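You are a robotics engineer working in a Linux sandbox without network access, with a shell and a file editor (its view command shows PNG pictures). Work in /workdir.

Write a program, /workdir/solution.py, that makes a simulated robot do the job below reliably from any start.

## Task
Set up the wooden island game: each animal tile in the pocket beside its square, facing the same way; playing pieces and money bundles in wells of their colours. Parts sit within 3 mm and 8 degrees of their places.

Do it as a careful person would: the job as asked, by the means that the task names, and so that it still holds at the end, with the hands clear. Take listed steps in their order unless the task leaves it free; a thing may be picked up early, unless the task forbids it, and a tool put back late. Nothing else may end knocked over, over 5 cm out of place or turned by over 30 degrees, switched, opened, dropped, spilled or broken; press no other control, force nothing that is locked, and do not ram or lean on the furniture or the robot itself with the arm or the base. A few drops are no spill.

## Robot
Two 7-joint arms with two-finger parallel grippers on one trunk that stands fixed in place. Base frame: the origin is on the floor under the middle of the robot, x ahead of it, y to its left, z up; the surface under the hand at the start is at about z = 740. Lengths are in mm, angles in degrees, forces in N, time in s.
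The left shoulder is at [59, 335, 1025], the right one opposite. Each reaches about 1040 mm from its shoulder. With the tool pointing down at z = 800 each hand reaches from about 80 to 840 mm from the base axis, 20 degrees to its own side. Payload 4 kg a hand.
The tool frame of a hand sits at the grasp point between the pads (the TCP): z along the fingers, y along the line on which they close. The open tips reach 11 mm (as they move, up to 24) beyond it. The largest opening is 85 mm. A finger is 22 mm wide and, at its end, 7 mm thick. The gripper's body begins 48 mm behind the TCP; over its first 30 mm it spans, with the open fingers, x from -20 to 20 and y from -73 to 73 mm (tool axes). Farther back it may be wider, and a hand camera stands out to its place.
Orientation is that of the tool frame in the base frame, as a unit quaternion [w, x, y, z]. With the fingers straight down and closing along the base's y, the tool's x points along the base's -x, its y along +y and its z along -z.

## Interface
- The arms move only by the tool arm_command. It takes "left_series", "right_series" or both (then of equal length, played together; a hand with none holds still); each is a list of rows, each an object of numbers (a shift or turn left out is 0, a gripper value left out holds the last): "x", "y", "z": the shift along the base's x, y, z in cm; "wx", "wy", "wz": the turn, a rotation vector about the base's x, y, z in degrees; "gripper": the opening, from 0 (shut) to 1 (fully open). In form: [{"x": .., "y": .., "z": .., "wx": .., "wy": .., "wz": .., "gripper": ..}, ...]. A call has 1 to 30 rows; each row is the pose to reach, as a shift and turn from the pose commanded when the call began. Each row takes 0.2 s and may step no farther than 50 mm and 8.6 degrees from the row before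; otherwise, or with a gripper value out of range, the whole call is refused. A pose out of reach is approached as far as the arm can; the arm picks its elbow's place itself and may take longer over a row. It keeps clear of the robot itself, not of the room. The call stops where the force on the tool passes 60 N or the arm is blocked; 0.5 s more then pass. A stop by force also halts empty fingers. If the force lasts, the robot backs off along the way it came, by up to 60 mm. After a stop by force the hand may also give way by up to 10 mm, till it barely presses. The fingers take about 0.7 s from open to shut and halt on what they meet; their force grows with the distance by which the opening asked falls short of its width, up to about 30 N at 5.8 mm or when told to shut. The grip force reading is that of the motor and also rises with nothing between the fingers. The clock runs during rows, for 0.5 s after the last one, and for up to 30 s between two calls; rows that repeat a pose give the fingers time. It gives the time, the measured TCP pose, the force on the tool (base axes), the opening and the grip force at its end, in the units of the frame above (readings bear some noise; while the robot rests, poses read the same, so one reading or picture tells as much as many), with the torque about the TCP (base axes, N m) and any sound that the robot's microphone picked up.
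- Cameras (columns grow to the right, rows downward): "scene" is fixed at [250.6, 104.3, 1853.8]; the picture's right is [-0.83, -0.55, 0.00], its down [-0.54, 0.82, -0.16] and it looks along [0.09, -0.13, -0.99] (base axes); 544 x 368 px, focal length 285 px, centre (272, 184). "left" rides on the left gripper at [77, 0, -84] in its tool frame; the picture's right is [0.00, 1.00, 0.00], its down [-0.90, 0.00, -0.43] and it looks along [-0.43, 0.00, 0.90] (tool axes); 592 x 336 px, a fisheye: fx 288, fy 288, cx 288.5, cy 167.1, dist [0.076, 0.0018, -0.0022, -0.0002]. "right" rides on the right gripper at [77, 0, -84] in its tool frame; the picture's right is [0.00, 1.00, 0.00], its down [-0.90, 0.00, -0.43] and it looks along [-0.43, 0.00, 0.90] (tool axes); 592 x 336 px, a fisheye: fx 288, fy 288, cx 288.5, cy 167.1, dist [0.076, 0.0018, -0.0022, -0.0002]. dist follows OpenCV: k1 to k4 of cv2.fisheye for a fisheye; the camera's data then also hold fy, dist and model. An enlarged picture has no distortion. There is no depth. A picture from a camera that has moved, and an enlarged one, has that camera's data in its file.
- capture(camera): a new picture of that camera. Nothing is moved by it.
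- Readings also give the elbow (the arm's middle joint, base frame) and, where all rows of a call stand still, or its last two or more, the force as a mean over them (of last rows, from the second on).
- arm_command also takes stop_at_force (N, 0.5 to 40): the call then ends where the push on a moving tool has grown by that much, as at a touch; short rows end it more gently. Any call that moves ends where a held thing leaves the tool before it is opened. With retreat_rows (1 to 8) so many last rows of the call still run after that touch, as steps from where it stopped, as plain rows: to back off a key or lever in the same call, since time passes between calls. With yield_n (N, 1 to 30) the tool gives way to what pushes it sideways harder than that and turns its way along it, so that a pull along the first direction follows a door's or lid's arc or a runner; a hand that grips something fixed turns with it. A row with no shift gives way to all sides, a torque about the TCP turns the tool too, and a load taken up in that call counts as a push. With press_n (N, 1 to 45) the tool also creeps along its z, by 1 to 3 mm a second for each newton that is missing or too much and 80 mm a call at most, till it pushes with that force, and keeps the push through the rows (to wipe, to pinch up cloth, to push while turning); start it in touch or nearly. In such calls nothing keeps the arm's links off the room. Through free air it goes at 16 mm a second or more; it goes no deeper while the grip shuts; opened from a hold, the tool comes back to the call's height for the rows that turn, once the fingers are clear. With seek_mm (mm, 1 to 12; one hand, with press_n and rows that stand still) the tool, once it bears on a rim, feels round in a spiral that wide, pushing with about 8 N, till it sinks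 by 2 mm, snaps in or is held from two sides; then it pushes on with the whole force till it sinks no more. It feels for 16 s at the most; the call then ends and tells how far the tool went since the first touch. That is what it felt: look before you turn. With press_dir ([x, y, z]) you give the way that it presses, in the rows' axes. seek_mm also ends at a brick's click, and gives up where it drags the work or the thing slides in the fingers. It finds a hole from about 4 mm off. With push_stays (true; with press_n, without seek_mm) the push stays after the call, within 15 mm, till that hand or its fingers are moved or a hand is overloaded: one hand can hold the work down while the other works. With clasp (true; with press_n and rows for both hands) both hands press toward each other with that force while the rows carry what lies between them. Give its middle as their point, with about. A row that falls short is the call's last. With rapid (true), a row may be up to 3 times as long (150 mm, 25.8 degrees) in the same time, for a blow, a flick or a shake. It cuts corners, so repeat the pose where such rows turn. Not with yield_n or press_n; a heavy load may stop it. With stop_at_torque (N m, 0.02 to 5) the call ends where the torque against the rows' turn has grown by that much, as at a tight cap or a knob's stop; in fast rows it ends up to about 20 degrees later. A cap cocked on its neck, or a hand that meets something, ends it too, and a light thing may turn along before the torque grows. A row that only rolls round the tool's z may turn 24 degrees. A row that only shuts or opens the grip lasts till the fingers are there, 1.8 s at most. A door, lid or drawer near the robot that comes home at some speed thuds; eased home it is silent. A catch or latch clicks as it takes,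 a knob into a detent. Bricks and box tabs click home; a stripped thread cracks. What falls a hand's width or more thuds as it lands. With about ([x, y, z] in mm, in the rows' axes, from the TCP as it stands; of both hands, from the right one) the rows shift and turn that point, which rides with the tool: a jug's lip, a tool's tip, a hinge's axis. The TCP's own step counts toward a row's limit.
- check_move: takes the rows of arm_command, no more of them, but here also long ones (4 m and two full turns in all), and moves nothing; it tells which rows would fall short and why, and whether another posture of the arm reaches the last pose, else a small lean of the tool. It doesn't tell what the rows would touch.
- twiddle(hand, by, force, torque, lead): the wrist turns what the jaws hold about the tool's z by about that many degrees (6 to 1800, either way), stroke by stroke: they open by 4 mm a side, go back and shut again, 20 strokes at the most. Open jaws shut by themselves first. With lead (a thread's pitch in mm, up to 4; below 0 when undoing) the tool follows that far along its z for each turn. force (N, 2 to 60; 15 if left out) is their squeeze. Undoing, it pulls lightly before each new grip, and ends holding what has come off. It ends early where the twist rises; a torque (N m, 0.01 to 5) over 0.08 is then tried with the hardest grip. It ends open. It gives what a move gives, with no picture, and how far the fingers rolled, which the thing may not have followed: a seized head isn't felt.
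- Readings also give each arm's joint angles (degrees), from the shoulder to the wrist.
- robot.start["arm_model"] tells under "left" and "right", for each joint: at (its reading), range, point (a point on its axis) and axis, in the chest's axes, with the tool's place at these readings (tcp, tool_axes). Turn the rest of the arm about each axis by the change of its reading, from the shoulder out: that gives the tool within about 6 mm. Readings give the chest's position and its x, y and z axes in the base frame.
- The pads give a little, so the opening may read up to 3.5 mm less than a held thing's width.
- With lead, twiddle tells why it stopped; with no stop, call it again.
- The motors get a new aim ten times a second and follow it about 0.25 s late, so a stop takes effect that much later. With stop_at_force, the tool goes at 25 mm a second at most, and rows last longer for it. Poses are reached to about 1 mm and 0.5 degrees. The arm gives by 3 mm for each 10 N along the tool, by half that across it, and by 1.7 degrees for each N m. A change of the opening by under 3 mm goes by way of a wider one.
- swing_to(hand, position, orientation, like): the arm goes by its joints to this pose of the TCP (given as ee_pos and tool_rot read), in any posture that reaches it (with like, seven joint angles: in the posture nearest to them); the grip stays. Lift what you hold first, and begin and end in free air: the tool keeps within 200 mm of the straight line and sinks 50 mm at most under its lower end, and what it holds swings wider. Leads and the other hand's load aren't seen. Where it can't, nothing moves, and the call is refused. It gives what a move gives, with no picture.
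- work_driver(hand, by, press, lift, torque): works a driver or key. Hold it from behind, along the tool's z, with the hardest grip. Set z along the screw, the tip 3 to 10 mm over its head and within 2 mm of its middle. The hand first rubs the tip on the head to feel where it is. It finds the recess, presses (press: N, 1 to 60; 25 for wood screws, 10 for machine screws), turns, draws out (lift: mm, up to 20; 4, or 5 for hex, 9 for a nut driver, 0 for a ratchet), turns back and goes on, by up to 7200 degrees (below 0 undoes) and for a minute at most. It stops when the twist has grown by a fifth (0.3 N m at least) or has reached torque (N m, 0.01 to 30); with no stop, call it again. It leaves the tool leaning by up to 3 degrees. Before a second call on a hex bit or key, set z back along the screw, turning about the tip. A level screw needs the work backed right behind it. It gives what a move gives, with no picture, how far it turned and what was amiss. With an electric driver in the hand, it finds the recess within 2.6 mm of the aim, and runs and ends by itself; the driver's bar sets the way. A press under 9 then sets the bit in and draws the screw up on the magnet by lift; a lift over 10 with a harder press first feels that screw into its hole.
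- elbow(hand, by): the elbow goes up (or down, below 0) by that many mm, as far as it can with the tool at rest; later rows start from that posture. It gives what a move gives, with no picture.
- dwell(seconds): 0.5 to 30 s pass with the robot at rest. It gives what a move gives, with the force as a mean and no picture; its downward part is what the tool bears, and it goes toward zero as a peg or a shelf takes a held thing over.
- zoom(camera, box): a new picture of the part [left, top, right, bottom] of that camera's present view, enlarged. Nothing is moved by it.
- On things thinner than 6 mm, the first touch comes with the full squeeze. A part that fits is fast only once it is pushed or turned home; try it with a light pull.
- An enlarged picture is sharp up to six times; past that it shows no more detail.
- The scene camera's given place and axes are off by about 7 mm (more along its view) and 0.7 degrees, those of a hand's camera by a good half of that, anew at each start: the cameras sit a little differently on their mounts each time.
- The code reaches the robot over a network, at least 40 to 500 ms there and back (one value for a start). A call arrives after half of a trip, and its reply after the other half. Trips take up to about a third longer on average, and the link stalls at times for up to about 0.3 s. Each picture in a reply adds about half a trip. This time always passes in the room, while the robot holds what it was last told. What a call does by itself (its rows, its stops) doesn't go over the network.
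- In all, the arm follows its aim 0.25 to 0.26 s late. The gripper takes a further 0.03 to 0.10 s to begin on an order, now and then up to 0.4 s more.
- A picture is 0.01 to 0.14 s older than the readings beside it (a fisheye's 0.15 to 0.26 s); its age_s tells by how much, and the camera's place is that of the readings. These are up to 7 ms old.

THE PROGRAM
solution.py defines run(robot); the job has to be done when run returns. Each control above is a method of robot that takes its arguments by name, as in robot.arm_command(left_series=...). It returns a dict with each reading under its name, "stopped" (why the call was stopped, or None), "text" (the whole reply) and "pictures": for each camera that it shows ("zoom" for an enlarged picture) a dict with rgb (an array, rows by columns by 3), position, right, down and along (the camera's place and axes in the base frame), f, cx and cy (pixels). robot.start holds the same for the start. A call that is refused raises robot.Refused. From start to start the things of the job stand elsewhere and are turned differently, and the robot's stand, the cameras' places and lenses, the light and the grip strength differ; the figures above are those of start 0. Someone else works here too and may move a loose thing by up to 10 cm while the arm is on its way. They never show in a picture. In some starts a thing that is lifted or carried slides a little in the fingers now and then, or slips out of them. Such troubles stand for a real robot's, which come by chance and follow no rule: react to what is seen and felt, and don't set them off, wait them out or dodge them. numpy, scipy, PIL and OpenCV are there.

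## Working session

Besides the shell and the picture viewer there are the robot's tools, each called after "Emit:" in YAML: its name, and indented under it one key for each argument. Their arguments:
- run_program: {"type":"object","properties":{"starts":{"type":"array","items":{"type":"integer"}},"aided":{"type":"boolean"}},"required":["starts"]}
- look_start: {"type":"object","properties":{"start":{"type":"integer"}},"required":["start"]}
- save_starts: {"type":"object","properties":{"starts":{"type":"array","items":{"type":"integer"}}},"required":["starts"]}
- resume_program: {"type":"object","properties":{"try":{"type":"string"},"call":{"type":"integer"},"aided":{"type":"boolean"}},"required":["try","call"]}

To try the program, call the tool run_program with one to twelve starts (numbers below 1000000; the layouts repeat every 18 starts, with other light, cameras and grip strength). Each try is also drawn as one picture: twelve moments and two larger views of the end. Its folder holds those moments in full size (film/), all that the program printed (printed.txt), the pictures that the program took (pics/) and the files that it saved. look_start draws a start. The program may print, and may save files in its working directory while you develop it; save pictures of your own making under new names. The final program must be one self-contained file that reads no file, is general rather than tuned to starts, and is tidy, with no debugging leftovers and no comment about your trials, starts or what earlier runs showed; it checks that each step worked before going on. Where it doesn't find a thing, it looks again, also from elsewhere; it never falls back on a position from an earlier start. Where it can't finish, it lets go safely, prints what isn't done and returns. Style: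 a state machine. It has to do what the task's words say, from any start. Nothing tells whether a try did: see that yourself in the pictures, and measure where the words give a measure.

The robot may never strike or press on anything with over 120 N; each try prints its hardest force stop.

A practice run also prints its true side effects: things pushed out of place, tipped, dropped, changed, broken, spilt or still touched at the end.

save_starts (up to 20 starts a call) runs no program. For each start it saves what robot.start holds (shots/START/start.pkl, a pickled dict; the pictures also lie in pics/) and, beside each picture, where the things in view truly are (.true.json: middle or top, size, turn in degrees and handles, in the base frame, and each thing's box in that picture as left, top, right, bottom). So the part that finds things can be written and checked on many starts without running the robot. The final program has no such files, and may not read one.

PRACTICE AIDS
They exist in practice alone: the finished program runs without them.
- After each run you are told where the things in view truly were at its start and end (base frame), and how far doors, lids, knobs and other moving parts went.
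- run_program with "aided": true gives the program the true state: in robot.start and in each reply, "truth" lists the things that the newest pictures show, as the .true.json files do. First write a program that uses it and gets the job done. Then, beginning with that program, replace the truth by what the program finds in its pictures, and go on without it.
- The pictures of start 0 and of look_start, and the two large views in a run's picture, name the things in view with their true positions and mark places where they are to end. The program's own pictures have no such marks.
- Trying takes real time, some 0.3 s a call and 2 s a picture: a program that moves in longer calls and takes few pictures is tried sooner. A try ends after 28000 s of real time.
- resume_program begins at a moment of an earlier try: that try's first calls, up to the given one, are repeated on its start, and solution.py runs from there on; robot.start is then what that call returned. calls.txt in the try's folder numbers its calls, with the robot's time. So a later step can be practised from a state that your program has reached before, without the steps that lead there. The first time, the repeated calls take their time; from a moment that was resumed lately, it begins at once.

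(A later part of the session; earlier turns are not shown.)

Emit:
run_program:
  starts: [6,8,15,7,10,13,16,3]
  aided: true

```text
start 6: the program ran to its end; ended at 1226 s after 617 calls; force stops 0; side effects: none; picture: runs/011_start6/film.png
truly, at the start (base frame, mm): pink moth tile middle [474.0, 309.0, 755.0], turned 16.0 degrees; purple squid tile middle [572.0, -301.0, 755.0], turned -140.0 degrees; blue whale tile middle [365.0, 243.0, 755.0], turned -92.0 degrees; green turtle tile middle [404.0, -293.0, 755.0], turned -8.0 degrees; orange carp tile middle [456.0, 236.0, 755.0], turned -173.0 degrees; grey heron tile middle [334.0, -295.0, 755.0], turned -67.0 degrees; yellow fish tile middle [492.0, -468.0, 746.0], turned 99.0 degrees; teal starfish tile middle [365.0, 321.0, 755.0], turned -92.0 degrees; red beetle tile middle [445.0, -381.0, 755.0], turned -92.0 degrees; beige crab tile middle [566.0, 251.0, 755.0], turned 135.0 degrees; brown snail tile middle [362.0, 418.0, 746.0], turned -170.0 degrees; black hen tile middle [341.0, -442.0, 752.0], turned -147.0 degrees; red playing piece middle [740.0, -305.0, 760.0], turned -73.0 degrees; yellow playing piece middle [540.0, 313.0, 769.0], turned -119.0 degrees; green playing piece middle [547.0, -472.0, 748.0], turned 4.0 degrees; blue playing piece middle [743.0, 175.0, 760.0], turned -40.0 degrees
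truly, at the end (base frame, mm): pink moth tile middle [388.0, 148.0, 758.0], turned -90.0 degrees; purple squid tile middle [388.0, 86.0, 758.0], turned -90.0 degrees; blue whale tile middle [388.0, 25.0, 758.0], turned -90.0 degrees; green turtle tile middle [388.0, -38.0, 758.0], turned -90.0 degrees; orange carp tile middle [388.0, -100.0, 758.0], turned -90.0 degrees; grey heron tile middle [513.0, -214.0, 758.0], turned 0.0 degrees; yellow fish tile middle [638.0, -208.0, 758.0], turned 90.0 degrees; teal starfish tile middle [638.0, -146.0, 758.0], turned 90.0 degrees; red beetle tile middle [638.0, -84.0, 758.0], turned 90.0 degrees; beige crab tile middle [639.0, -22.0, 758.0], turned 90.0 degrees; brown snail tile middle [638.0, 40.0, 758.0], turned 90.0 degrees; black hen tile middle [513.0, 155.0, 758.0], turned 180.0 degrees; red playing piece middle [428.0, -171.0, 772.0], turned -43.0 degrees; yellow playing piece middle [428.0, -215.0, 772.0], turned -119.0 degrees; green playing piece middle [384.0, -171.0, 772.0], turned -76.0 degrees; blue playing piece middle [384.0, -215.0, 772.0], turned -40.0 degrees
lt 0.0) 0.98 0.96 287
1186.5    boardfit (513.0 -29.7 756.0 yaw 0.0 tilt 0.0) 0.98 0.96 285
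1186.5    SEATED blue money bundle 
1186.5    boardfit (513.0 -29.7 756.0 yaw -0.0 tilt 0.0) 0.97 0.95 262
1186.5    SEATED purple money bundle 
1188.3    rows 2 True  off [1.2 -0.7 2.3] gap 85.0 F [0.3 -0.3 0.8]
1194.4    swing True right [390.7 24.3 900.1] off [0.4 0.2 -0.0]
1195.6    rows 3 True  off [1.6 -0.8 -0.7] gap 85.0 F [0.5 -0.2 0.5]
1196.8    view 104 right f 424 j [35.4 38.5 -17.8 94.7 14.6 49.0 -59.6]
1196.8    boardfit (513.0 -30.2 756.0 yaw 0.0 tilt 0.0) 1.00 1.00 289
1196.8    boardfit (513.0 -30.2 756.1 yaw -0.0 tilt 0.0) 1.00 0.99 258
1196.8    SEATED blue whale tile err [0.0 -1.2 0.6]
1198.3    rows 2 True  off [1.4 -0.3 -0.3] gap 85.0 F [-0.1 -0.3 -0.9]
1200.7    swing True right [623.4 39.8 900.1] off [-0.1 -0.3 -0.0]
1202.0    rows 3 True  off [0.0 1.4 -0.1] gap 85.0 F [0.4 -0.3 -0.4]
1203.1    view 105 right f 422 j [28.1 55.0 -19.3 61.4 27.4 58.2 -51.4]
1203.1    boardfit (512.9 -29.2 756.3 yaw 0.0 tilt 0.0) 0.97 0.96 199
1203.1    boardfit (512.8 -29.3 756.2 yaw 0.1 tilt 0.0) 0.96 0.95 152
1203.1    SEATED brown snail tile err [-0.3 0.9 0.6]
1206.7    rows 11 True  off [0.4 -3.2 -0.5] gap 85.0 F [-0.4 0.0 -0.6]
1207.8    view 106 right f 421 j [37.4 44.3 -23.9 84.8 20.1 55.3 -67.1]
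1207.8    boardfit (512.8 -30.4 756.1 yaw -0.0 tilt 0.0) 1.00 0.99 246
1207.8    boardfit (512.9 -30.3 756.1 yaw 0.0 tilt 0.0) 1.00 0.99 248
1207.8    SEATED pink moth tile err [-0.2 -0.4 0.6]
1207.8    boardfit (512.9 -30.4 756.1 yaw 0.0 tilt 0.0) 1.00 0.99 235
1207.8    SEATED purple squid tile err [-0.2 -0.4 0.6]
1209.6    rows 2 True  off [0.0 -2.3 -1.2] gap 85.0 F [-0.3 -0.3 -0.7]
1214.7    swing True right [350.0 -520.0 1020.1] off [-0.4 -0.3 -0.1]
1218.6    swing True left [515.5 154.6 900.1] off [-0.1 0.0 -0.3]
1219.8    rows 3 True  off [-0.7 0.0 -1.3] gap 85.2 F [-0.7 -0.3 -0.6]
1221.0    view 107 left f 421 j [9.2 38.7 -18.5 94.6 15.1 49.1 -33.9]
1221.0    boardfit (513.8 -29.4 756.1 yaw 0.1 tilt 0.0) 1.00 0.99 224
1221.0    boardfit (513.7 -29.4 756.0 yaw 0.0 tilt 0.0) 1.00 0.99 189
1221.0    SEATED black hen tile err [0.7 0.6 0.6]
1221.0 FINISH purple money bundle try 1 #615 real 1925
1222.5    rows 2 True  off [-0.2 -0.3 -0.0] gap 85.2 F [-0.1 0.2 0.0]
1226.3    swing True left [350.0 520.0 1020.1] off [-0.2 0.3 0.8]
1226.3 END done 20 tries {'pink moth tile': 1.5, 'grey heron tile': 2, 'blue playing piece': 2, 'green playing piece': 2.0} real 1929

start 8: the program ran to its end; ended at 1705 s after 755 calls; force stops 0; side effects: none; picture: runs/011_start8/film.png
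truly, at the start (base frame, mm): pink moth tile middle [409.0, 570.0, 746.0], turned -81.0 degrees; purple squid tile middle [478.0, -168.0, 755.0], turned -147.0 degrees; blue whale tile middle [247.0, 389.0, 755.0], turned 2.0 degrees; green turtle tile middle [345.0, -153.0, 755.0], turned -87.0 degrees; orange carp tile middle [345.0, 393.0, 755.0], turned -90.0 degrees; grey heron tile middle [265.0, -153.0, 755.0], turned -89.0 degrees; yellow fish tile middle [439.0, -360.0, 746.0], turned 115.0 degrees; teal starfish tile middle [229.0, 463.0, 755.0], turned 3.0 degrees; red beetle tile middle [293.0, -361.0, 746.0], turned 0.0 degrees; beige crab tile middle [425.0, 393.0, 755.0], turned -93.0 degrees; brown snail tile middle [296.0, 569.0, 746.0], turned -94.0 degrees; black hen tile middle [233.0, -232.0, 755.0], turned -56.0 degrees; red playing piece middle [582.0, -132.0, 769.0], turned 180.0 degrees; yellow playing piece middle [631.0, 388.0, 748.0], turned -89.0 degrees; green playing piece middle [454.0, -262.0, 769.0], turned -81.0 degrees; blue playing piece middle [684.0, 469.0, 760.0], turned 60.0 degrees
truly, at the end (base frame, mm): pink moth tile middle [288.0, 298.0, 758.0], turned -90.0 degrees; purple squid tile middle [288.0, 236.0, 758.0], turned -90.0 degrees; blue whale tile middle [288.0, 174.0, 758.0], turned -90.0 degrees; green turtle tile middle [288.0, 112.0, 758.0], turned -90.0 degrees; orange carp tile middle [288.0, 50.0, 758.0], turned -90.0 degrees; grey heron tile middle [413.0, -65.0, 758.0], turned 0.0 degrees; yellow fish tile middle [439.0, -360.0, 746.0], turned 115.0 degrees; teal starfish tile middle [538.0, 4.0, 758.0], turned 90.0 degrees; red beetle tile middle [293.0, -361.0, 746.0], turned 0.0 degrees; beige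 crab tile middle [538.0, 128.0, 758.0], turned 90.0 degrees; brown snail tile middle [538.0, 190.0, 758.0], turned 90.0 degrees; black hen tile middle [413.0, 305.0, 758.0], turned 180.0 degrees; red playing piece middle [329.0, -21.0, 772.0], turned 180.0 degrees; yellow playing piece middle [329.0, -65.0, 772.0], turned 165.0 degrees; green playing piece middle [284.0, -20.0, 772.0], turned -80.0 degrees; blue playing piece middle [284.0, -65.0, 772.0], turned 6.0 degrees
1 91.0 27.5 39.6 -33.5]
1657.3    swing True left [438.6 225.0 961.3] off [-0.3 0.2 0.4]
1658.3    view 153 left f 417 j [20.5 3.9 -2.2 126.1 20.4 28.2 -39.1]
1658.3    found brown snail tile (537.5 190.0 761.6 yaw -179.9 tilt 1.2) 0.98 1.00 err [-0.5 -0.0 3.6]
1658.3    found beige crab tile (538.5 127.9 760.0 yaw -179.9 tilt 0.9) 0.97 1.00 err [0.5 -0.1 2.0]
1658.3    found black hen tile (413.6 303.7 761.2 yaw -90.0 tilt 1.0) 0.95 1.00 err [0.6 -1.3 3.2]
1667.5    rows 9 True  off [-1.0 -0.3 0.5] gap 85.3 F [1.3 -0.3 0.0]
1668.5    view 154 left f 417 j [24.0 -9.2 -7.1 132.7 7.0 46.3 -35.6]
1668.5    found green turtle tile (288.3 112.1 759.9 yaw 0.0 tilt 0.9) 0.96 1.00 err [0.3 0.1 1.9]
1668.5    found orange carp tile (288.4 50.8 760.0 yaw 0.1 tilt 0.5) 0.96 1.00 err [0.4 0.8 2.0]
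1668.5    found blue whale tile (288.5 174.3 760.7 yaw -0.2 tilt 0.8) 0.95 1.00 err [0.5 0.3 2.7]
1668.5    found purple squid tile (289.1 235.8 761.1 yaw -0.2 tilt 1.0) 0.94 1.00 err [1.1 -0.2 3.1]
1668.5    found pink moth tile (288.6 297.3 759.3 yaw -0.2 tilt 0.9) 0.92 1.00 err [0.6 -0.7 1.3]
1668.5    found black hen tile (412.6 304.0 760.6 yaw -90.3 tilt 0.2) 0.99 1.00 err [-0.4 -1.0 2.6]
1678.9    swing True left [289.2 450.0 962.7] off [0.4 -0.2 0.1]
1679.9    view 155 left f 417 j [-64.0 -7.9 -23.7 131.1 -14.7 47.9 49.4]
1679.9    found black hen tile (412.6 306.3 761.3 yaw -90.1 tilt 0.3) 0.99 1.00 err [-0.4 1.3 3.3]
1679.9    found pink moth tile (288.9 298.2 759.5 yaw -0.1 tilt 0.1) 0.96 1.00 err [0.9 0.2 1.5]
1688.0    swing True left [438.6 450.0 961.3] off [0.1 -0.1 -0.3]
1689.0    view 156 left f 417 j [-28.6 4.8 -2.4 125.1 -22.0 29.4 43.6]
1697.9    swing True left [648.6 450.0 961.3] off [0.2 -0.1 -0.4]
1699.0    view 157 left f 417 j [-29.4 30.2 -22.5 90.6 10.5 36.8 5.0]
1699.0 APPROACH red beetle tile try 8 #753 real 2708
1699.0    plan NONE 0.4s
1699.0 FIND_AGAIN red beetle tile try 8 #753 real 2708
1704.7    swing True left [350.0 520.0 1020.0] off [-0.3 0.1 0.1]
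Stopped: dev time cap
1704.7 FINISH red beetle tile try 8 #755 real 2711
1705.5    swing True right [350.0 -520.0 1020.0] off [-0.1 0.1 -0.1]
Not done: the yellow fish tile was not seen in its place.
Not done: the red beetle tile was not seen in its place.
Not done: the blue money bundle was not seen in its place.
1705.5 END done 17 tries {'black hen tile': 2, 'yellow fish tile': 7, 'red beetle tile': 8, 'blue playing piece': 5.5, 'yellow playing piece': 1.5, 'blue money bundle': 6.5} real 2713

start 15: the program ran to its end; ended at 1520 s after 740 calls; force stops 0; side effects: none; picture: runs/011_start15/film.png
truly, at the start (base frame, mm): pink moth tile middle [425.0, 371.0, 755.0], turned -94.0 degrees; purple squid tile middle [425.0, -253.0, 755.0], turned -88.0 degrees; blue whale tile middle [261.0, 317.0, 755.0], turned -120.0 degrees; green turtle tile middle [345.0, -253.0, 755.0], turned -87.0 degrees; orange carp tile middle [345.0, 293.0, 755.0], turned -90.0 degrees; grey heron tile middle [265.0, -253.0, 755.0], turned -89.0 degrees; yellow fish tile middle [371.0, -398.0, 746.0], turned -85.0 degrees; teal starfish tile middle [265.0, 406.0, 755.0], turned 52.0 degrees; red beetle tile middle [345.0, -331.0, 755.0], turned -92.0 degrees; beige crab tile middle [513.0, 339.0, 755.0], turned -122.0 degrees; brown snail tile middle [348.0, 360.0, 755.0], turned -126.0 degrees; black hen tile middle [317.0, -472.0, 746.0], turned -40.0 degrees; red playing piece middle [439.0, -434.0, 760.0], turned 171.0 degrees; yellow playing piece middle [683.0, 60.0, 760.0], turned 159.0 degrees; green playing piece middle [432.0, -400.0, 748.0], turned 1.0 degrees; blue playing piece middle [413.0, 315.0, 769.0], turned -76.0 degrees
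truly, at the end (base frame, mm): pink moth tile middle [417.0, 324.0, 755.0], turned -90.0 degrees; purple squid tile middle [288.0, 136.0, 758.0], turned -90.0 degrees; blue whale tile middle [288.0, 74.0, 758.0], turned -90.0 degrees; green turtle tile middle [288.0, 12.0, 758.0], turned -90.0 degrees; orange carp tile middle [288.0, -49.0, 758.0], turned -90.0 degrees; grey heron tile middle [412.0, -164.0, 758.0], turned 0.0 degrees; yellow fish tile middle [539.0, -158.0, 758.0], turned 90.0 degrees; teal starfish tile middle [538.0, -96.0, 758.0], turned 90.0 degrees; red beetle tile middle [538.0, -34.0, 758.0], turned 90.0 degrees; beige crab tile middle [538.0, 28.0, 758.0], turned 90.0 degrees; brown snail tile middle [538.0, 90.0, 758.0], turned 90.0 degrees; black hen tile middle [413.0, 205.0, 758.0], turned -180.0 degrees; red playing piece middle [327.0, -120.0, 772.0], turned 171.0 degrees; yellow playing piece middle [329.0, -165.0, 772.0], turned 159.0 degrees; green playing piece middle [284.0, -121.0, 772.0], turned -165.0 degrees; blue playing piece middle [284.0, -165.0, 772.0], turned -75.0 degrees
89.1    rows 8 True  off [1.2 -2.5 -1.2] gap 85.1 F [-0.2 -0.1 -0.5]
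1490.2    view 125 left f 420 j [39.9 42.6 -13.5 84.7 11.4 54.0 -56.6]
1490.2    boardfit (412.3 20.4 755.9 yaw 0.3 tilt 0.0) 0.96 0.95 362
1490.2    boardfit (412.3 20.4 755.9 yaw 0.3 tilt 0.0) 0.96 0.95 358
1490.2    SEATED red playing piece err [1.0 -1.0 0.3]
1490.2    boardfit (412.3 20.4 755.9 yaw 0.3 tilt 0.0) 0.96 0.94 311
1490.2    SEATED green money bundle 
1492.0    rows 2 True  off [-0.4 -0.3 0.6] gap 85.1 F [-0.2 0.6 -0.2]
1494.2    swing True left [540.5 -95.0 899.8] off [0.8 -0.0 0.0]
1495.5    rows 3 True  off [0.3 0.1 -0.1] gap 85.1 F [-0.3 0.6 -0.5]
1496.7    view 126 left f 424 j [33.7 57.5 -20.1 54.2 17.9 70.9 -50.7]
1496.7    boardfit (412.5 20.0 756.0 yaw 0.3 tilt 0.0) 0.99 0.98 229
1496.7    boardfit (412.5 20.1 755.9 yaw 0.2 tilt 0.0) 0.99 0.98 203
1496.7    SEATED yellow fish tile err [-0.8 0.6 0.3]
1496.7    boardfit (412.4 20.0 756.0 yaw 0.3 tilt 0.0) 0.99 0.99 188
1496.7    SEATED teal starfish tile err [-0.0 0.6 0.3]
1498.4    rows 2 True  off [1.7 -0.2 0.3] gap 85.1 F [-0.2 0.5 -1.4]
1503.3    swing True left [350.0 520.0 1019.8] off [-0.3 -0.6 0.3]
1507.9    swing True right [286.7 -121.5 899.8] off [0.0 -0.2 0.2]
1509.0    rows 2 True  off [0.2 -0.7 0.2] gap 85.2 F [0.1 0.3 0.4]
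1510.2    view 127 right f 425 j [26.3 19.7 -20.0 126.9 11.6 35.1 -55.0]
1510.2    boardfit (412.3 20.8 755.3 yaw 0.3 tilt 0.0) 1.00 0.99 223
1510.2    boardfit (412.3 20.8 755.3 yaw 0.3 tilt 0.0) 1.00 0.99 231
1510.2    SEATED blue playing piece err [0.3 0.1 0.3]
1510.2    boardfit (412.3 20.8 755.3 yaw 0.3 tilt 0.0) 1.00 0.99 231
1510.2    SEATED yellow playing piece err [-0.7 0.3 0.3]
1510.2    boardfit (412.3 20.8 755.3 yaw 0.3 tilt 0.0) 1.00 0.99 231
1510.2    SEATED green playing piece err [0.1 0.1 0.3]
1513.5    rows 9 True  off [0.5 0.1 -0.1] gap 85.2 F [0.2 1.2 -0.6]
1514.7    view 128 right f 426 j [12.5 29.4 -17.0 112.9 13.0 39.6 -37.8]
1514.7    boardfit (412.4 20.5 755.7 yaw 0.3 tilt 0.0) 1.00 0.99 275
1514.7    boardfit (412.4 20.5 755.7 yaw 0.3 tilt 0.0) 1.00 0.99 257
1514.7    SEATED grey heron tile err [1.2 -0.5 0.3]
1514.7 FINISH pink moth tile try 8.0 #738 real 2384
1516.2    rows 2 True  off [1.8 0.6 0.5] gap 85.2 F [0.1 -0.9 0.5]
1520.1    swing True right [350.0 -520.0 1019.8] off [0.1 0.2 0.3]
Not done: the pink moth tile was not seen in its place.
1520.1 END done 19 tries {'pink moth tile': 8.0, 'blue playing piece': 1.5, 'green playing piece': 5.5} real 2389

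start 7: the program ran to its end; ended at 1253 s after 620 calls; force stops 0; side effects: none; picture: runs/011_start7/film.png
truly, at the start (base frame, mm): pink moth tile middle [357.0, 389.0, 755.0], turned 179.0 degrees; purple squid tile middle [459.0, -293.0, 755.0], turned -153.0 degrees; blue whale tile middle [224.0, 354.0, 755.0], turned 156.0 degrees; green turtle tile middle [365.0, -255.0, 755.0], turned -20.0 degrees; orange carp tile middle [337.0, 284.0, 755.0], turned 1.0 degrees; grey heron tile middle [265.0, -253.0, 755.0], turned -89.0 degrees; yellow fish tile middle [416.0, -416.0, 746.0], turned 81.0 degrees; teal starfish tile middle [227.0, 446.0, 746.0], turned -7.0 degrees; red beetle tile middle [304.0, -456.0, 746.0], turned -176.0 degrees; beige crab tile middle [435.0, 314.0, 755.0], turned 96.0 degrees; brown snail tile middle [395.0, 507.0, 746.0], turned -164.0 degrees; black hen tile middle [276.0, -324.0, 755.0], turned -58.0 degrees; red playing piece middle [558.0, -334.0, 769.0], turned 153.0 degrees; yellow playing piece middle [644.0, 149.0, 760.0], turned -48.0 degrees; green playing piece middle [521.0, -313.0, 769.0], turned 163.0 degrees; blue playing piece middle [302.0, 459.0, 760.0], turned -103.0 degrees
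truly, at the end (base frame, mm): pink moth tile middle [289.0, 197.0, 758.0], turned -90.0 degrees; purple squid tile middle [288.0, 136.0, 758.0], turned -90.0 degrees; blue whale tile middle [288.0, 74.0, 758.0], turned -90.0 degrees; green turtle tile middle [288.0, 12.0, 758.0], turned -90.0 degrees; orange carp tile middle [288.0, -50.0, 758.0], turned -90.0 degrees; grey heron tile middle [413.0, -165.0, 758.0], turned 0.0 degrees; yellow fish tile middle [538.0, -158.0, 758.0], turned 90.0 degrees; teal starfish tile middle [538.0, -96.0, 758.0], turned 90.0 degrees; red beetle tile middle [538.0, -34.0, 758.0], turned 90.0 degrees; beige crab tile middle [538.0, 27.0, 758.0], turned 90.0 degrees; brown snail tile middle [538.0, 89.0, 758.0], turned 90.0 degrees; black hen tile middle [413.0, 205.0, 758.0], turned 180.0 degrees; red playing piece middle [329.0, -121.0, 772.0], turned 124.0 degrees; yellow playing piece middle [328.0, -165.0, 772.0], turned -48.0 degrees; green playing piece middle [284.0, -121.0, 772.0], turned 165.0 degrees; blue playing piece middle [283.0, -165.0, 772.0], turned -44.0 degrees
ardfit (412.6 19.8 755.5 yaw 0.2 tilt 0.0) 0.96 0.94 357
1224.0    SEATED pink money bundle 
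1226.9    rows 8 True  off [-1.6 0.3 1.3] gap 85.1 F [-0.5 0.1 -0.1]
1228.0    view 107 left f 425 j [31.9 50.4 -10.5 67.2 8.8 63.1 -42.6]
1228.0    boardfit (412.5 19.1 755.7 yaw 0.2 tilt 0.0) 0.98 0.96 309
1228.0    boardfit (412.5 19.1 755.7 yaw 0.2 tilt 0.0) 0.97 0.93 282
1228.0    SEATED red beetle tile err [-0.3 -0.4 0.1]
1228.0    boardfit (412.6 19.1 755.8 yaw 0.2 tilt 0.0) 0.98 0.96 316
1228.0    SEATED green money bundle 
1228.0    boardfit (412.4 19.1 755.7 yaw 0.2 tilt 0.0) 0.98 0.96 303
1228.0    SEATED teal starfish tile err [-0.1 -0.4 0.1]
1229.8    rows 2 True  off [-2.7 -0.6 0.3] gap 85.1 F [-0.1 -0.3 0.2]
1234.6    swing True left [350.0 520.0 1019.6] off [0.3 0.2 0.0]
1239.0    swing True right [330.6 -122.2 899.6] off [-0.1 0.2 0.4]
1240.0    rows 2 True  off [-0.1 1.4 -0.4] gap 85.0 F [-0.3 -0.3 0.2]
1241.1    view 108 right f 422 j [24.6 22.8 -16.7 121.4 10.6 37.2 -48.7]
1241.1    boardfit (412.7 20.1 755.4 yaw 0.2 tilt 0.0) 0.94 0.88 217
1241.1    boardfit (412.6 20.2 755.3 yaw 0.2 tilt 0.0) 0.94 0.90 259
1241.1    SEATED yellow playing piece err [0.4 -0.2 0.1]
1241.1    boardfit (412.7 20.1 755.4 yaw 0.2 tilt 0.0) 0.94 0.89 244
1241.1    SEATED green playing piece err [0.2 -0.4 0.1]
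1241.1    boardfit (412.6 20.1 755.3 yaw 0.2 tilt 0.0) 0.94 0.89 256
1241.1    SEATED red playing piece err [-0.8 -0.2 0.1]
1241.1    boardfit (412.7 20.1 755.4 yaw 0.2 tilt 0.0) 0.94 0.89 231
1241.1    SEATED grey heron tile err [0.5 0.1 0.1]
1241.1    boardfit (412.6 20.2 755.3 yaw 0.3 tilt 0.0) 0.94 0.90 261
1241.1    SEATED blue playing piece err [1.4 -0.4 0.1]
1243.1    rows 1 True  off [-0.5 0.2 0.2] gap 85.0 F [-0.8 -0.2 0.5]
1245.4    swing True right [541.0 -157.3 899.6] off [0.3 -0.8 0.5]
1246.7    rows 3 True  off [0.6 0.3 -0.6] gap 85.0 F [0.1 -0.6 0.2]
1247.8    view 109 right f 424 j [9.7 41.1 -16.2 89.1 13.5 51.8 -30.4]
1247.8    boardfit (412.8 19.1 755.8 yaw 0.3 tilt 0.0) 1.00 0.99 189
1247.8    boardfit (412.6 19.1 755.7 yaw 0.3 tilt 0.0) 1.00 0.99 134
1247.8    SEATED yellow fish tile err [0.4 -0.3 0.1]
1247.8 FINISH blue money bundle try 1 #618 real 2024
1249.3    rows 2 True  off [-0.7 -1.1 -0.0] gap 85.0 F [0.5 -0.3 -0.3]
1253.1    swing True right [350.0 -520.0 1019.6] off [0.0 -0.0 -0.0]
1253.1 END done 20 tries {'blue whale tile': 2, 'grey heron tile': 2, 'brown snail tile': 2, 'green playing piece': 2, 'green money bundle': 2} real 2030

start 10: the program ran to its end; ended at 1004 s after 508 calls; force stops 0; side effects: none; picture: runs/011_start10/film.png
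truly, at the start (base frame, mm): pink moth tile middle [422.0, 303.0, 755.0], turned -74.0 degrees; purple squid tile middle [425.0, -303.0, 755.0], turned -88.0 degrees; blue whale tile middle [251.0, 238.0, 755.0], turned -9.0 degrees; green turtle tile middle [345.0, -303.0, 755.0], turned -87.0 degrees; orange carp tile middle [345.0, 243.0, 755.0], turned -90.0 degrees; grey heron tile middle [265.0, -303.0, 755.0], turned -89.0 degrees; yellow fish tile middle [502.0, -321.0, 755.0], turned 63.0 degrees; teal starfish tile middle [231.0, 379.0, 752.0], turned -167.0 degrees; red beetle tile middle [345.0, -381.0, 755.0], turned -92.0 degrees; beige crab tile middle [425.0, 243.0, 755.0], turned -93.0 degrees; brown snail tile middle [408.0, 428.0, 746.0], turned -115.0 degrees; black hen tile middle [252.0, -491.0, 746.0], turned 131.0 degrees; red playing piece middle [653.0, -69.0, 760.0], turned -3.0 degrees; yellow playing piece middle [676.0, 285.0, 760.0], turned 104.0 degrees; green playing piece middle [581.0, -393.0, 769.0], turned 158.0 degrees; blue playing piece middle [634.0, 312.0, 760.0], turned -134.0 degrees
truly, at the end (base frame, mm): pink moth tile middle [288.0, 149.0, 758.0], turned -90.0 degrees; purple squid tile middle [288.0, 86.0, 758.0], turned -90.0 degrees; blue whale tile middle [288.0, 24.0, 758.0], turned -90.0 degrees; green turtle tile middle [288.0, -38.0, 758.0], turned -90.0 degrees; orange carp tile middle [288.0, -100.0, 758.0], turned -90.0 degrees; grey heron tile middle [413.0, -215.0, 758.0], turned 0.0 degrees; yellow fish tile middle [538.0, -208.0, 758.0], turned 90.0 degrees; teal starfish tile middle [538.0, -146.0, 758.0], turned 90.0 degrees; red beetle tile middle [537.0, -84.0, 758.0], turned 90.0 degrees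; beige crab tile middle [538.0, -22.0, 758.0], turned 91.0 degrees; brown snail tile middle [538.0, 40.0, 758.0], turned 90.0 degrees; black hen tile middle [413.0, 155.0, 758.0], turned 180.0 degrees; red playing piece middle [328.0, -170.0, 772.0], turned -4.0 degrees; yellow playing piece middle [327.0, -215.0, 772.0], turned 75.0 degrees; green playing piece middle [284.0, -171.0, 772.0], turned -170.0 degrees; blue playing piece middle [284.0, -216.0, 772.0], turned -134.0 degrees
4 389
 955.2    boardfit (412.9 -29.7 755.4 yaw 0.2 tilt 0.0) 0.95 0.93 351
 955.2    SEATED blue money bundle 
 955.2    boardfit (412.9 -29.7 755.4 yaw 0.2 tilt 0.0) 0.95 0.93 336
 955.2    NOT SEATED purple money bundle 
 956.9    rows 2 True  off [1.0 -0.2 -0.4] gap 85.0 F [-0.2 -0.3 0.1]
 962.1    swing True right [412.8 -15.1 899.4] off [0.6 -0.0 -0.1]
 963.4    rows 3 True  off [-0.1 0.9 -0.5] gap 85.0 F [0.2 -0.4 0.5]
 964.6    view 83 right f 423 j [29.8 40.6 -18.8 98.7 18.0 43.8 32.4]
 964.6    boardfit (413.0 -29.6 755.3 yaw 0.2 tilt 0.0) 0.95 0.93 267
 964.6    boardfit (413.0 -29.6 755.3 yaw 0.2 tilt 0.0) 0.96 0.95 239
 964.6    SEATED purple money bundle 
 966.2    rows 2 True  off [0.8 1.2 -0.5] gap 85.0 F [0.3 -0.8 -0.7]
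 971.4    swing True right [540.4 40.9 899.4] off [0.5 0.7 0.3]
 972.6    rows 3 True  off [0.8 -0.3 -0.9] gap 85.0 F [0.3 0.6 -0.4]
 973.8    view 84 right f 422 j [28.2 52.9 -20.4 65.0 17.8 65.2 -48.6]
 973.8    boardfit (412.9 -29.8 755.5 yaw 0.2 tilt 0.0) 0.95 0.92 249
 973.8    boardfit (412.9 -29.8 755.5 yaw 0.2 tilt 0.0) 0.93 0.88 225
 973.8    SEATED brown snail tile err [-0.4 0.7 -0.1]
 975.5    rows 2 True  off [-0.6 -0.8 -2.3] gap 85.0 F [0.4 0.4 -0.7]
 977.7    swing True right [290.1 85.7 899.4] off [-0.2 0.2 0.3]
 979.0    rows 3 True  off [-1.2 0.8 1.5] gap 85.0 F [-0.2 0.4 -0.1]
 980.2    view 85 right f 425 j [48.8 37.6 -19.0 96.6 15.4 48.4 -74.7]
 980.2    boardfit (413.0 -29.7 755.3 yaw 0.2 tilt 0.0) 0.94 0.84 207
 980.2    boardfit (413.0 -29.8 755.3 yaw 0.2 tilt 0.0) 0.94 0.85 185
 980.2    SEATED purple squid tile err [-0.3 -0.1 -0.1]
 980.2    boardfit (413.1 -29.7 755.3 yaw 0.2 tilt 0.0) 0.94 0.84 195
 980.2    SEATED pink moth tile err [-0.6 -1.2 -0.1]
 985.2    rows 2 True  off [0.4 2.2 1.9] gap 85.0 F [-0.4 -0.6 0.9]
 990.9    swing True right [350.0 -520.0 1019.4] off [-0.4 0.4 0.2]
 995.0    swing True left [415.1 155.3 899.4] off [0.1 -0.1 0.3]
 996.3    rows 3 True  off [-0.3 -1.2 1.3] gap 85.0 F [-0.1 -0.4 0.3]
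 997.5    view 86 left f 426 j [17.2 29.0 -12.4 112.4 9.3 39.8 -35.5]
 997.5    boardfit (414.2 -29.5 755.0 yaw 0.2 tilt 0.0) 1.00 0.99 217
 997.5    boardfit (414.2 -29.5 755.0 yaw 0.2 tilt 0.0) 1.00 0.99 196
 997.5    SEATED black hen tile err [0.4 0.5 -0.1]
 997.5 FINISH purple money bundle try 1 #506 real 1590
 999.2    rows 2 True  off [-1.0 0.3 -0.3] gap 85.0 F [0.3 -0.4 -0.4]
1003.5    swing True left [350.0 520.0 1019.4] off [-0.1 0.3 0.1]
1003.5 END done 20 tries {} real 1595

start 13: the program ran to its end; ended at 956 s after 506 calls; force stops 0; side effects: none; picture: runs/011_start13/film.png
truly, at the start (base frame, mm): pink moth tile middle [546.0, 467.0, 754.0], turned 21.0 degrees; purple squid tile middle [525.0, -203.0, 755.0], turned -88.0 degrees; blue whale tile middle [365.0, 343.0, 755.0], turned -92.0 degrees; green turtle tile middle [445.0, -203.0, 755.0], turned -87.0 degrees; orange carp tile middle [445.0, 343.0, 755.0], turned -90.0 degrees; grey heron tile middle [345.0, -199.0, 755.0], turned 166.0 degrees; yellow fish tile middle [539.0, -383.0, 746.0], turned 21.0 degrees; teal starfish tile middle [344.0, 537.0, 746.0], turned 172.0 degrees; red beetle tile middle [445.0, -281.0, 755.0], turned -92.0 degrees; beige crab tile middle [525.0, 343.0, 755.0], turned -93.0 degrees; brown snail tile middle [427.0, 477.0, 752.0], turned 5.0 degrees; black hen tile middle [365.0, -281.0, 755.0], turned -93.0 degrees; red playing piece middle [718.0, -68.0, 760.0], turned -87.0 degrees; yellow playing piece middle [788.0, 429.0, 760.0], turned -150.0 degrees; green playing piece middle [731.0, -156.0, 760.0], turned 36.0 degrees; blue playing piece middle [611.0, 356.0, 769.0], turned 119.0 degrees
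truly, at the end (base frame, mm): pink moth tile middle [388.0, 248.0, 758.0], turned -90.0 degrees; purple squid tile middle [388.0, 186.0, 758.0], turned -90.0 degrees; blue whale tile middle [387.0, 124.0, 758.0], turned -90.0 degrees; green turtle tile middle [388.0, 62.0, 758.0], turned -90.0 degrees; orange carp tile middle [388.0, 0.0, 758.0], turned -90.0 degrees; grey heron tile middle [513.0, -115.0, 758.0], turned 0.0 degrees; yellow fish tile middle [638.0, -108.0, 758.0], turned 90.0 degrees; teal starfish tile middle [638.0, -47.0, 758.0], turned 90.0 degrees; red beetle tile middle [639.0, 15.0, 758.0], turned 90.0 degrees; beige crab tile middle [638.0, 77.0, 758.0], turned 90.0 degrees; brown snail tile middle [638.0, 139.0, 758.0], turned 90.0 degrees; black hen tile middle [513.0, 255.0, 758.0], turned -180.0 degrees; red playing piece middle [428.0, -70.0, 772.0], turned -85.0 degrees; yellow playing piece middle [428.0, -115.0, 772.0], turned 179.0 degrees; green playing piece middle [384.0, -70.0, 772.0], turned 37.0 degrees; blue playing piece middle [384.0, -115.0, 772.0], turned 118.0 degrees
oardfit (513.8 69.8 755.7 yaw -0.4 tilt 0.0) 0.95 0.94 383
 926.2    SEATED orange carp tile err [0.3 0.6 0.4]
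 929.0    rows 7 True  off [0.2 -1.3 -0.7] gap 84.7 F [-0.5 -0.2 -0.7]
 930.1    view 86 left f 421 j [25.9 48.1 -21.1 75.0 17.9 60.1 -49.4]
 930.1    boardfit (513.9 69.7 755.5 yaw -0.3 tilt 0.0) 0.96 0.94 399
 930.1    boardfit (513.9 69.7 755.5 yaw -0.3 tilt 0.0) 0.96 0.93 337
 930.1    SEATED green money bundle 
 930.1    boardfit (514.0 69.7 755.5 yaw -0.3 tilt 0.0) 0.96 0.94 380
 930.1    SEATED red playing piece err [0.1 -0.8 0.4]
 933.1    rows 8 True  off [0.7 -1.5 -1.5] gap 84.7 F [-0.7 0.0 0.3]
 934.3    view 87 left f 419 j [30.6 55.1 -15.1 60.1 23.5 58.1 -49.7]
 934.3    boardfit (514.2 70.6 756.0 yaw -0.4 tilt 0.0) 1.00 0.99 212
 934.3    boardfit (514.1 70.6 756.0 yaw -0.4 tilt 0.0) 1.00 0.99 198
 934.3    SEATED teal starfish tile err [0.3 0.7 0.4]
 937.7    rows 11 True  off [-1.9 0.8 -0.9] gap 84.7 F [0.1 -0.1 -0.9]
 938.8    view 88 left f 420 j [37.6 41.0 -22.0 87.5 17.3 55.0 -64.8]
 938.8    boardfit (514.1 69.4 755.3 yaw -0.3 tilt 0.0) 1.00 0.99 208
 938.8    boardfit (514.1 69.4 755.3 yaw -0.3 tilt 0.0) 1.00 0.99 200
 938.8    SEATED blue playing piece err [0.0 0.1 0.4]
 938.8    boardfit (514.1 69.4 755.3 yaw -0.3 tilt 0.0) 1.00 0.99 201
 938.8    SEATED green playing piece err [0.3 -0.9 0.4]
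 938.8    boardfit (514.1 69.4 755.3 yaw -0.3 tilt 0.0) 1.00 0.99 200
 938.8    SEATED yellow playing piece err [0.0 -0.1 0.4]
 940.4    rows 1 True  off [-0.2 1.0 -0.6] gap 84.7 F [0.8 -0.4 0.0]
 943.2    swing True left [623.4 -109.3 899.9] off [-0.1 0.2 -0.6]
 944.6    rows 3 True  off [-0.6 0.7 -0.2] gap 84.7 F [-0.1 -0.5 0.0]
 945.8    view 89 left f 423 j [35.3 61.2 -17.7 46.7 25.9 66.2 -52.0]
 945.8    boardfit (514.3 70.3 756.0 yaw -0.4 tilt 0.0) 1.00 0.99 142
 945.8    boardfit (514.2 70.2 756.0 yaw -0.3 tilt 0.0) 1.00 0.99 134
 945.8    SEATED yellow fish tile err [0.2 -0.5 0.4]
 948.7    rows 8 True  off [-1.6 0.7 0.6] gap 84.7 F [0.1 0.4 -0.5]
 949.8    view 90 left f 423 j [35.7 56.6 -21.4 56.5 18.9 69.9 -54.6]
 949.8    boardfit (514.6 70.0 755.6 yaw -0.4 tilt 0.0) 1.00 0.99 260
 949.8    boardfit (514.6 70.0 755.5 yaw -0.4 tilt 0.0) 1.00 0.99 239
 949.8    SEATED grey heron tile err [0.5 -0.0 0.4]
 949.8 FINISH pink money bundle try 1 #504 real 1592
 951.3    rows 2 True  off [-2.2 -0.5 0.3] gap 84.7 F [0.2 -0.4 -0.1]
 956.4    swing True left [350.0 520.0 1019.9] off [-0.3 0.4 0.3]
 956.4 END done 20 tries {} real 1597

start 16: the program ran to its end; ended at 1709 s after 670 calls; force stops 0; side effects: none; picture: runs/011_start16/film.png
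truly, at the start (base frame, mm): pink moth tile middle [451.0, 583.0, 746.0], turned 173.0 degrees; purple squid tile middle [425.0, -153.0, 755.0], turned -88.0 degrees; blue whale tile middle [213.0, 376.0, 752.0], turned -174.0 degrees; green turtle tile middle [345.0, -153.0, 755.0], turned -87.0 degrees; orange carp tile middle [345.0, 393.0, 755.0], turned -90.0 degrees; grey heron tile middle [265.0, -153.0, 755.0], turned -89.0 degrees; yellow fish tile middle [529.0, -223.0, 755.0], turned -118.0 degrees; teal starfish tile middle [250.0, 463.0, 755.0], turned -88.0 degrees; red beetle tile middle [345.0, -231.0, 755.0], turned -92.0 degrees; beige crab tile middle [425.0, 393.0, 755.0], turned -93.0 degrees; brown snail tile middle [325.0, 567.0, 746.0], turned -113.0 degrees; black hen tile middle [265.0, -291.0, 746.0], turned 86.0 degrees; red playing piece middle [665.0, -36.0, 760.0], turned 39.0 degrees; yellow playing piece middle [622.0, 31.0, 760.0], turned -9.0 degrees; green playing piece middle [373.0, -326.0, 760.0], turned 145.0 degrees; blue playing piece middle [622.0, 304.0, 760.0], turned -100.0 degrees
truly, at the end (base frame, mm): pink moth tile middle [288.0, 298.0, 758.0], turned -90.0 degrees; purple squid tile middle [288.0, 236.0, 758.0], turned -90.0 degrees; blue whale tile middle [288.0, 174.0, 758.0], turned -90.0 degrees; green turtle tile middle [288.0, 112.0, 758.0], turned -90.0 degrees; orange carp tile middle [287.0, 50.0, 758.0], turned -90.0 degrees; grey heron tile middle [413.0, -65.0, 758.0], turned 0.0 degrees; yellow fish tile middle [538.0, -57.0, 758.0], turned 90.0 degrees; teal starfish tile middle [539.0, 4.0, 758.0], turned 90.0 degrees; red beetle tile middle [538.0, 66.0, 758.0], turned 90.0 degrees;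 beige crab tile middle [539.0, 128.0, 758.0], turned 90.0 degrees; brown snail tile middle [538.0, 190.0, 758.0], turned 90.0 degrees; black hen tile middle [265.0, -291.0, 746.0], turned 86.0 degrees; red playing piece middle [328.0, -21.0, 772.0], turned 40.0 degrees; yellow playing piece middle [328.0, -66.0, 772.0], turned -11.0 degrees; green playing piece middle [373.0, -326.0, 760.0], turned 145.0 degrees; blue playing piece middle [284.0, -64.0, 772.0], turned -101.0 degrees
w -179.6 tilt 0.3) 0.98 1.00 err [0.1 -0.3 1.1]
1647.0    found red beetle tile (537.9 65.9 759.5 yaw -179.7 tilt 0.9) 0.96 1.00 err [-0.1 -0.1 1.5]
1647.0    found yellow fish tile (538.2 -57.1 758.8 yaw 179.9 tilt 0.9) 0.96 1.00 err [0.2 -0.1 0.8]
1647.0    found beige crab tile (538.4 128.2 758.4 yaw -179.8 tilt 0.2) 0.97 1.00 err [-0.6 0.2 0.4]
1656.9    swing True left [768.4 59.3 960.9] off [0.2 -0.3 -0.8]
1658.2    view 138 left f 417 j [8.1 54.4 -21.5 43.9 5.1 61.9 30.6]
1664.4    swing True left [350.0 520.0 1019.6] off [-0.1 -0.1 -0.3]
1668.0    swing True right [768.4 -213.8 960.9] off [0.0 0.1 -0.3]
1669.2    view 139 right f 417 j [-7.5 50.8 -23.0 51.8 0.1 61.7 45.3]
1674.3    swing True right [558.4 -213.8 960.9] off [0.1 -0.3 0.6]
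1675.5    view 140 right f 417 j [-9.1 22.5 -15.0 101.8 -19.0 40.4 58.9]
1675.5    found red beetle tile (537.3 64.9 759.3 yaw -179.5 tilt 0.3) 0.95 0.90 err [-0.7 -1.1 1.3]
1675.5    found yellow fish tile (537.8 -57.8 758.9 yaw -179.9 tilt 0.4) 0.97 1.00 err [-0.2 -0.8 0.9]
1675.5    found teal starfish tile (538.2 3.1 758.9 yaw -179.8 tilt 0.4) 0.98 1.00 err [-0.8 -0.9 0.9]
1680.3    swing True right [358.4 -213.8 960.9] off [-0.4 0.4 0.0]
1681.6    view 141 right f 417 j [-0.6 -3.2 -4.4 133.5 -31.4 36.2 69.6]
1681.6    found yellow fish tile (537.5 -57.3 759.2 yaw -180.0 tilt 0.4) 0.97 1.00 err [-0.5 -0.3 1.2]
1681.6    found teal starfish tile (537.9 3.5 759.3 yaw -179.9 tilt 0.4) 0.98 1.00 err [-1.1 -0.5 1.3]
1681.6    found grey heron tile (412.4 -65.6 759.5 yaw 90.3 tilt 0.2) 0.92 1.00 err [-0.6 -0.6 1.5]
1681.6    found blue playing piece (285.3 -66.5 776.1 yaw 0.0 tilt 0.0) 0.57 1.00 err [1.3 -2.5 4.1]
1690.2    swing True right [358.4 -438.8 960.9] off [0.3 0.3 -0.2]
1691.5    view 142 right f 417 j [-75.2 10.3 -34.8 121.1 -24.2 53.2 106.1]
1691.5    found black hen tile (266.4 -292.6 748.7 yaw 175.6 tilt 0.4) 0.99 1.00 err [1.4 -1.6 2.7]
1696.4    swing True right [558.4 -438.8 960.9] off [-0.1 0.2 -0.5]
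1697.6    view 143 right f 417 j [-42.9 29.3 -24.0 92.6 -15.4 53.2 80.9]
1704.1    swing True right [768.4 -438.8 960.9] off [0.3 0.4 -0.4]
Stopped: dev time cap
1704.1 FINISH green playing piece try 5 #670 real 2658
1708.5    swing True right [350.0 -520.0 1019.6] off [-0.3 -0.4 0.0]
Not done: the black hen tile was not seen in its place.
Not done: the green playing piece was not seen in its place.
1708.5 END done 18 tries {'blue whale tile': 3, 'black hen tile': 6, 'green playing piece': 5} real 2662

start 3: the program ran to its end; ended at 1025 s after 503 calls; force stops 0; side effects: none; picture: runs/011_start3/film.png
truly, at the start (base frame, mm): pink moth tile middle [426.0, 496.0, 746.0], turned -150.0 degrees; purple squid tile middle [425.0, -203.0, 755.0], turned -88.0 degrees; blue whale tile middle [265.0, 343.0, 755.0], turned -92.0 degrees; green turtle tile middle [345.0, -203.0, 755.0], turned -87.0 degrees; orange carp tile middle [345.0, 343.0, 755.0], turned -90.0 degrees; grey heron tile middle [237.0, -197.0, 755.0], turned -156.0 degrees; yellow fish tile middle [438.0, -382.0, 746.0], turned 164.0 degrees; teal starfish tile middle [241.0, 407.0, 755.0], turned -98.0 degrees; red beetle tile middle [362.0, -404.0, 746.0], turned 167.0 degrees; beige crab tile middle [425.0, 343.0, 755.0], turned -93.0 degrees; brown snail tile middle [347.0, 481.0, 752.0], turned 8.0 degrees; black hen tile middle [276.0, -372.0, 746.0], turned -102.0 degrees; red playing piece middle [643.0, -63.0, 760.0], turned 116.0 degrees; yellow playing piece middle [680.0, 50.0, 760.0], turned 126.0 degrees; green playing piece middle [622.0, -121.0, 760.0], turned 123.0 degrees; blue playing piece middle [605.0, 69.0, 760.0], turned 130.0 degrees
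truly, at the end (base frame, mm): pink moth tile middle [288.0, 248.0, 758.0], turned -90.0 degrees; purple squid tile middle [288.0, 186.0, 758.0], turned -90.0 degrees; blue whale tile middle [288.0, 124.0, 758.0], turned -90.0 degrees; green turtle tile middle [288.0, 62.0, 758.0], turned -90.0 degrees; orange carp tile middle [288.0, 0.0, 758.0], turned -90.0 degrees; grey heron tile middle [413.0, -115.0, 758.0], turned 0.0 degrees; yellow fish tile middle [538.0, -108.0, 758.0], turned 90.0 degrees; teal starfish tile middle [538.0, -46.0, 758.0], turned 90.0 degrees; red beetle tile middle [538.0, 16.0, 758.0], turned 90.0 degrees; beige crab tile middle [538.0, 78.0, 758.0], turned 90.0 degrees; brown snail tile middle [538.0, 140.0, 758.0], turned 90.0 degrees; black hen tile middle [413.0, 255.0, 758.0], turned -180.0 degrees; red playing piece middle [328.0, -70.0, 772.0], turned 116.0 degrees; yellow playing piece middle [328.0, -115.0, 772.0], turned 97.0 degrees; green playing piece middle [285.0, -71.0, 772.0], turned 123.0 degrees; blue playing piece middle [284.0, -115.0, 772.0], turned 102.0 degrees
0) 0.96 0.94 358
 996.0    SEATED pink money bundle 
 996.0    boardfit (413.0 69.8 755.8 yaw -0.1 tilt 0.0) 0.96 0.95 390
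 996.0    SEATED orange carp tile err [-0.1 0.1 0.5]
 999.2    rows 8 True  off [0.5 -0.0 -1.1] gap 84.8 F [0.0 0.1 0.5]
1000.5    view 85 left f 421 j [27.5 47.4 -10.8 74.3 9.4 59.2 -39.7]
1000.5    boardfit (413.3 70.4 756.1 yaw -0.1 tilt 0.0) 0.96 0.92 266
1000.5    boardfit (413.1 70.3 756.0 yaw -0.1 tilt 0.0) 0.97 0.93 249
1000.5    SEATED teal starfish tile err [-0.1 0.1 0.5]
1000.5    boardfit (413.3 70.4 756.1 yaw -0.1 tilt 0.0) 0.96 0.91 242
1000.5    SEATED red beetle tile err [0.2 0.1 0.5]
1003.7    rows 8 True  off [-0.4 0.2 -0.2] gap 84.8 F [-0.5 0.9 -0.3]
1005.0    view 86 left f 424 j [36.1 38.2 -12.1 93.3 10.0 49.6 -52.1]
1005.0    boardfit (413.0 69.9 755.8 yaw -0.1 tilt 0.0) 0.98 0.96 411
1005.0    boardfit (413.1 69.9 755.9 yaw -0.1 tilt 0.0) 0.98 0.96 395
1005.0    SEATED red playing piece err [-0.2 -1.0 0.5]
1005.0    boardfit (413.0 69.9 755.9 yaw -0.1 tilt 0.0) 0.97 0.95 349
1005.0    SEATED green money bundle 
1008.4    rows 9 True  off [0.1 -1.7 0.6] gap 84.8 F [0.5 0.1 -0.2]
1009.7    view 87 left f 425 j [52.6 33.9 -11.8 98.8 9.0 48.3 -68.5]
1009.7    boardfit (413.3 69.6 755.8 yaw -0.1 tilt 0.0) 1.00 0.99 234
1009.7    boardfit (413.3 69.6 755.8 yaw -0.1 tilt 0.0) 1.00 0.99 234
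1009.7    SEATED blue playing piece err [-0.1 -0.1 0.5]
1009.7    boardfit (413.3 69.6 755.8 yaw -0.1 tilt 0.0) 1.00 0.99 233
1009.7    SEATED yellow playing piece err [-0.1 -0.2 0.5]
1009.7    boardfit (413.3 69.6 755.8 yaw -0.1 tilt 0.0) 1.00 0.99 233
1009.7    SEATED green playing piece err [-1.0 -0.1 0.5]
1011.6    rows 1 True  off [-0.6 -1.5 0.4] gap 84.8 F [-0.3 0.0 0.1]
1014.8    swing True left [540.6 -108.6 900.0] off [0.4 0.7 -0.5]
1016.2    rows 3 True  off [-0.3 1.5 -0.0] gap 84.8 F [0.5 -0.1 -0.8]
1017.4    view 88 left f 423 j [35.7 58.4 -17.6 51.5 15.6 72.1 -50.0]
1017.4    boardfit (413.9 70.3 756.1 yaw -0.2 tilt 0.0) 1.00 0.99 173
1017.4    boardfit (413.8 70.3 756.1 yaw -0.1 tilt 0.0) 1.00 0.99 165
1017.4    SEATED grey heron tile err [0.4 0.3 0.5]
1017.4    boardfit (413.8 70.3 756.1 yaw -0.1 tilt 0.0) 1.00 0.99 136
1017.4    SEATED yellow fish tile err [0.4 -0.0 0.5]
1017.4 FINISH pink money bundle try 1.5 #501 real 1595
1019.3    rows 2 True  off [-0.9 1.1 -0.4] gap 84.8 F [-0.3 0.3 -1.4]
1024.5    swing True left [350.0 520.0 1020.0] off [0.1 0.5 0.5]
1024.5 END done 20 tries {'pink money bundle': 1.5} real 1602
```

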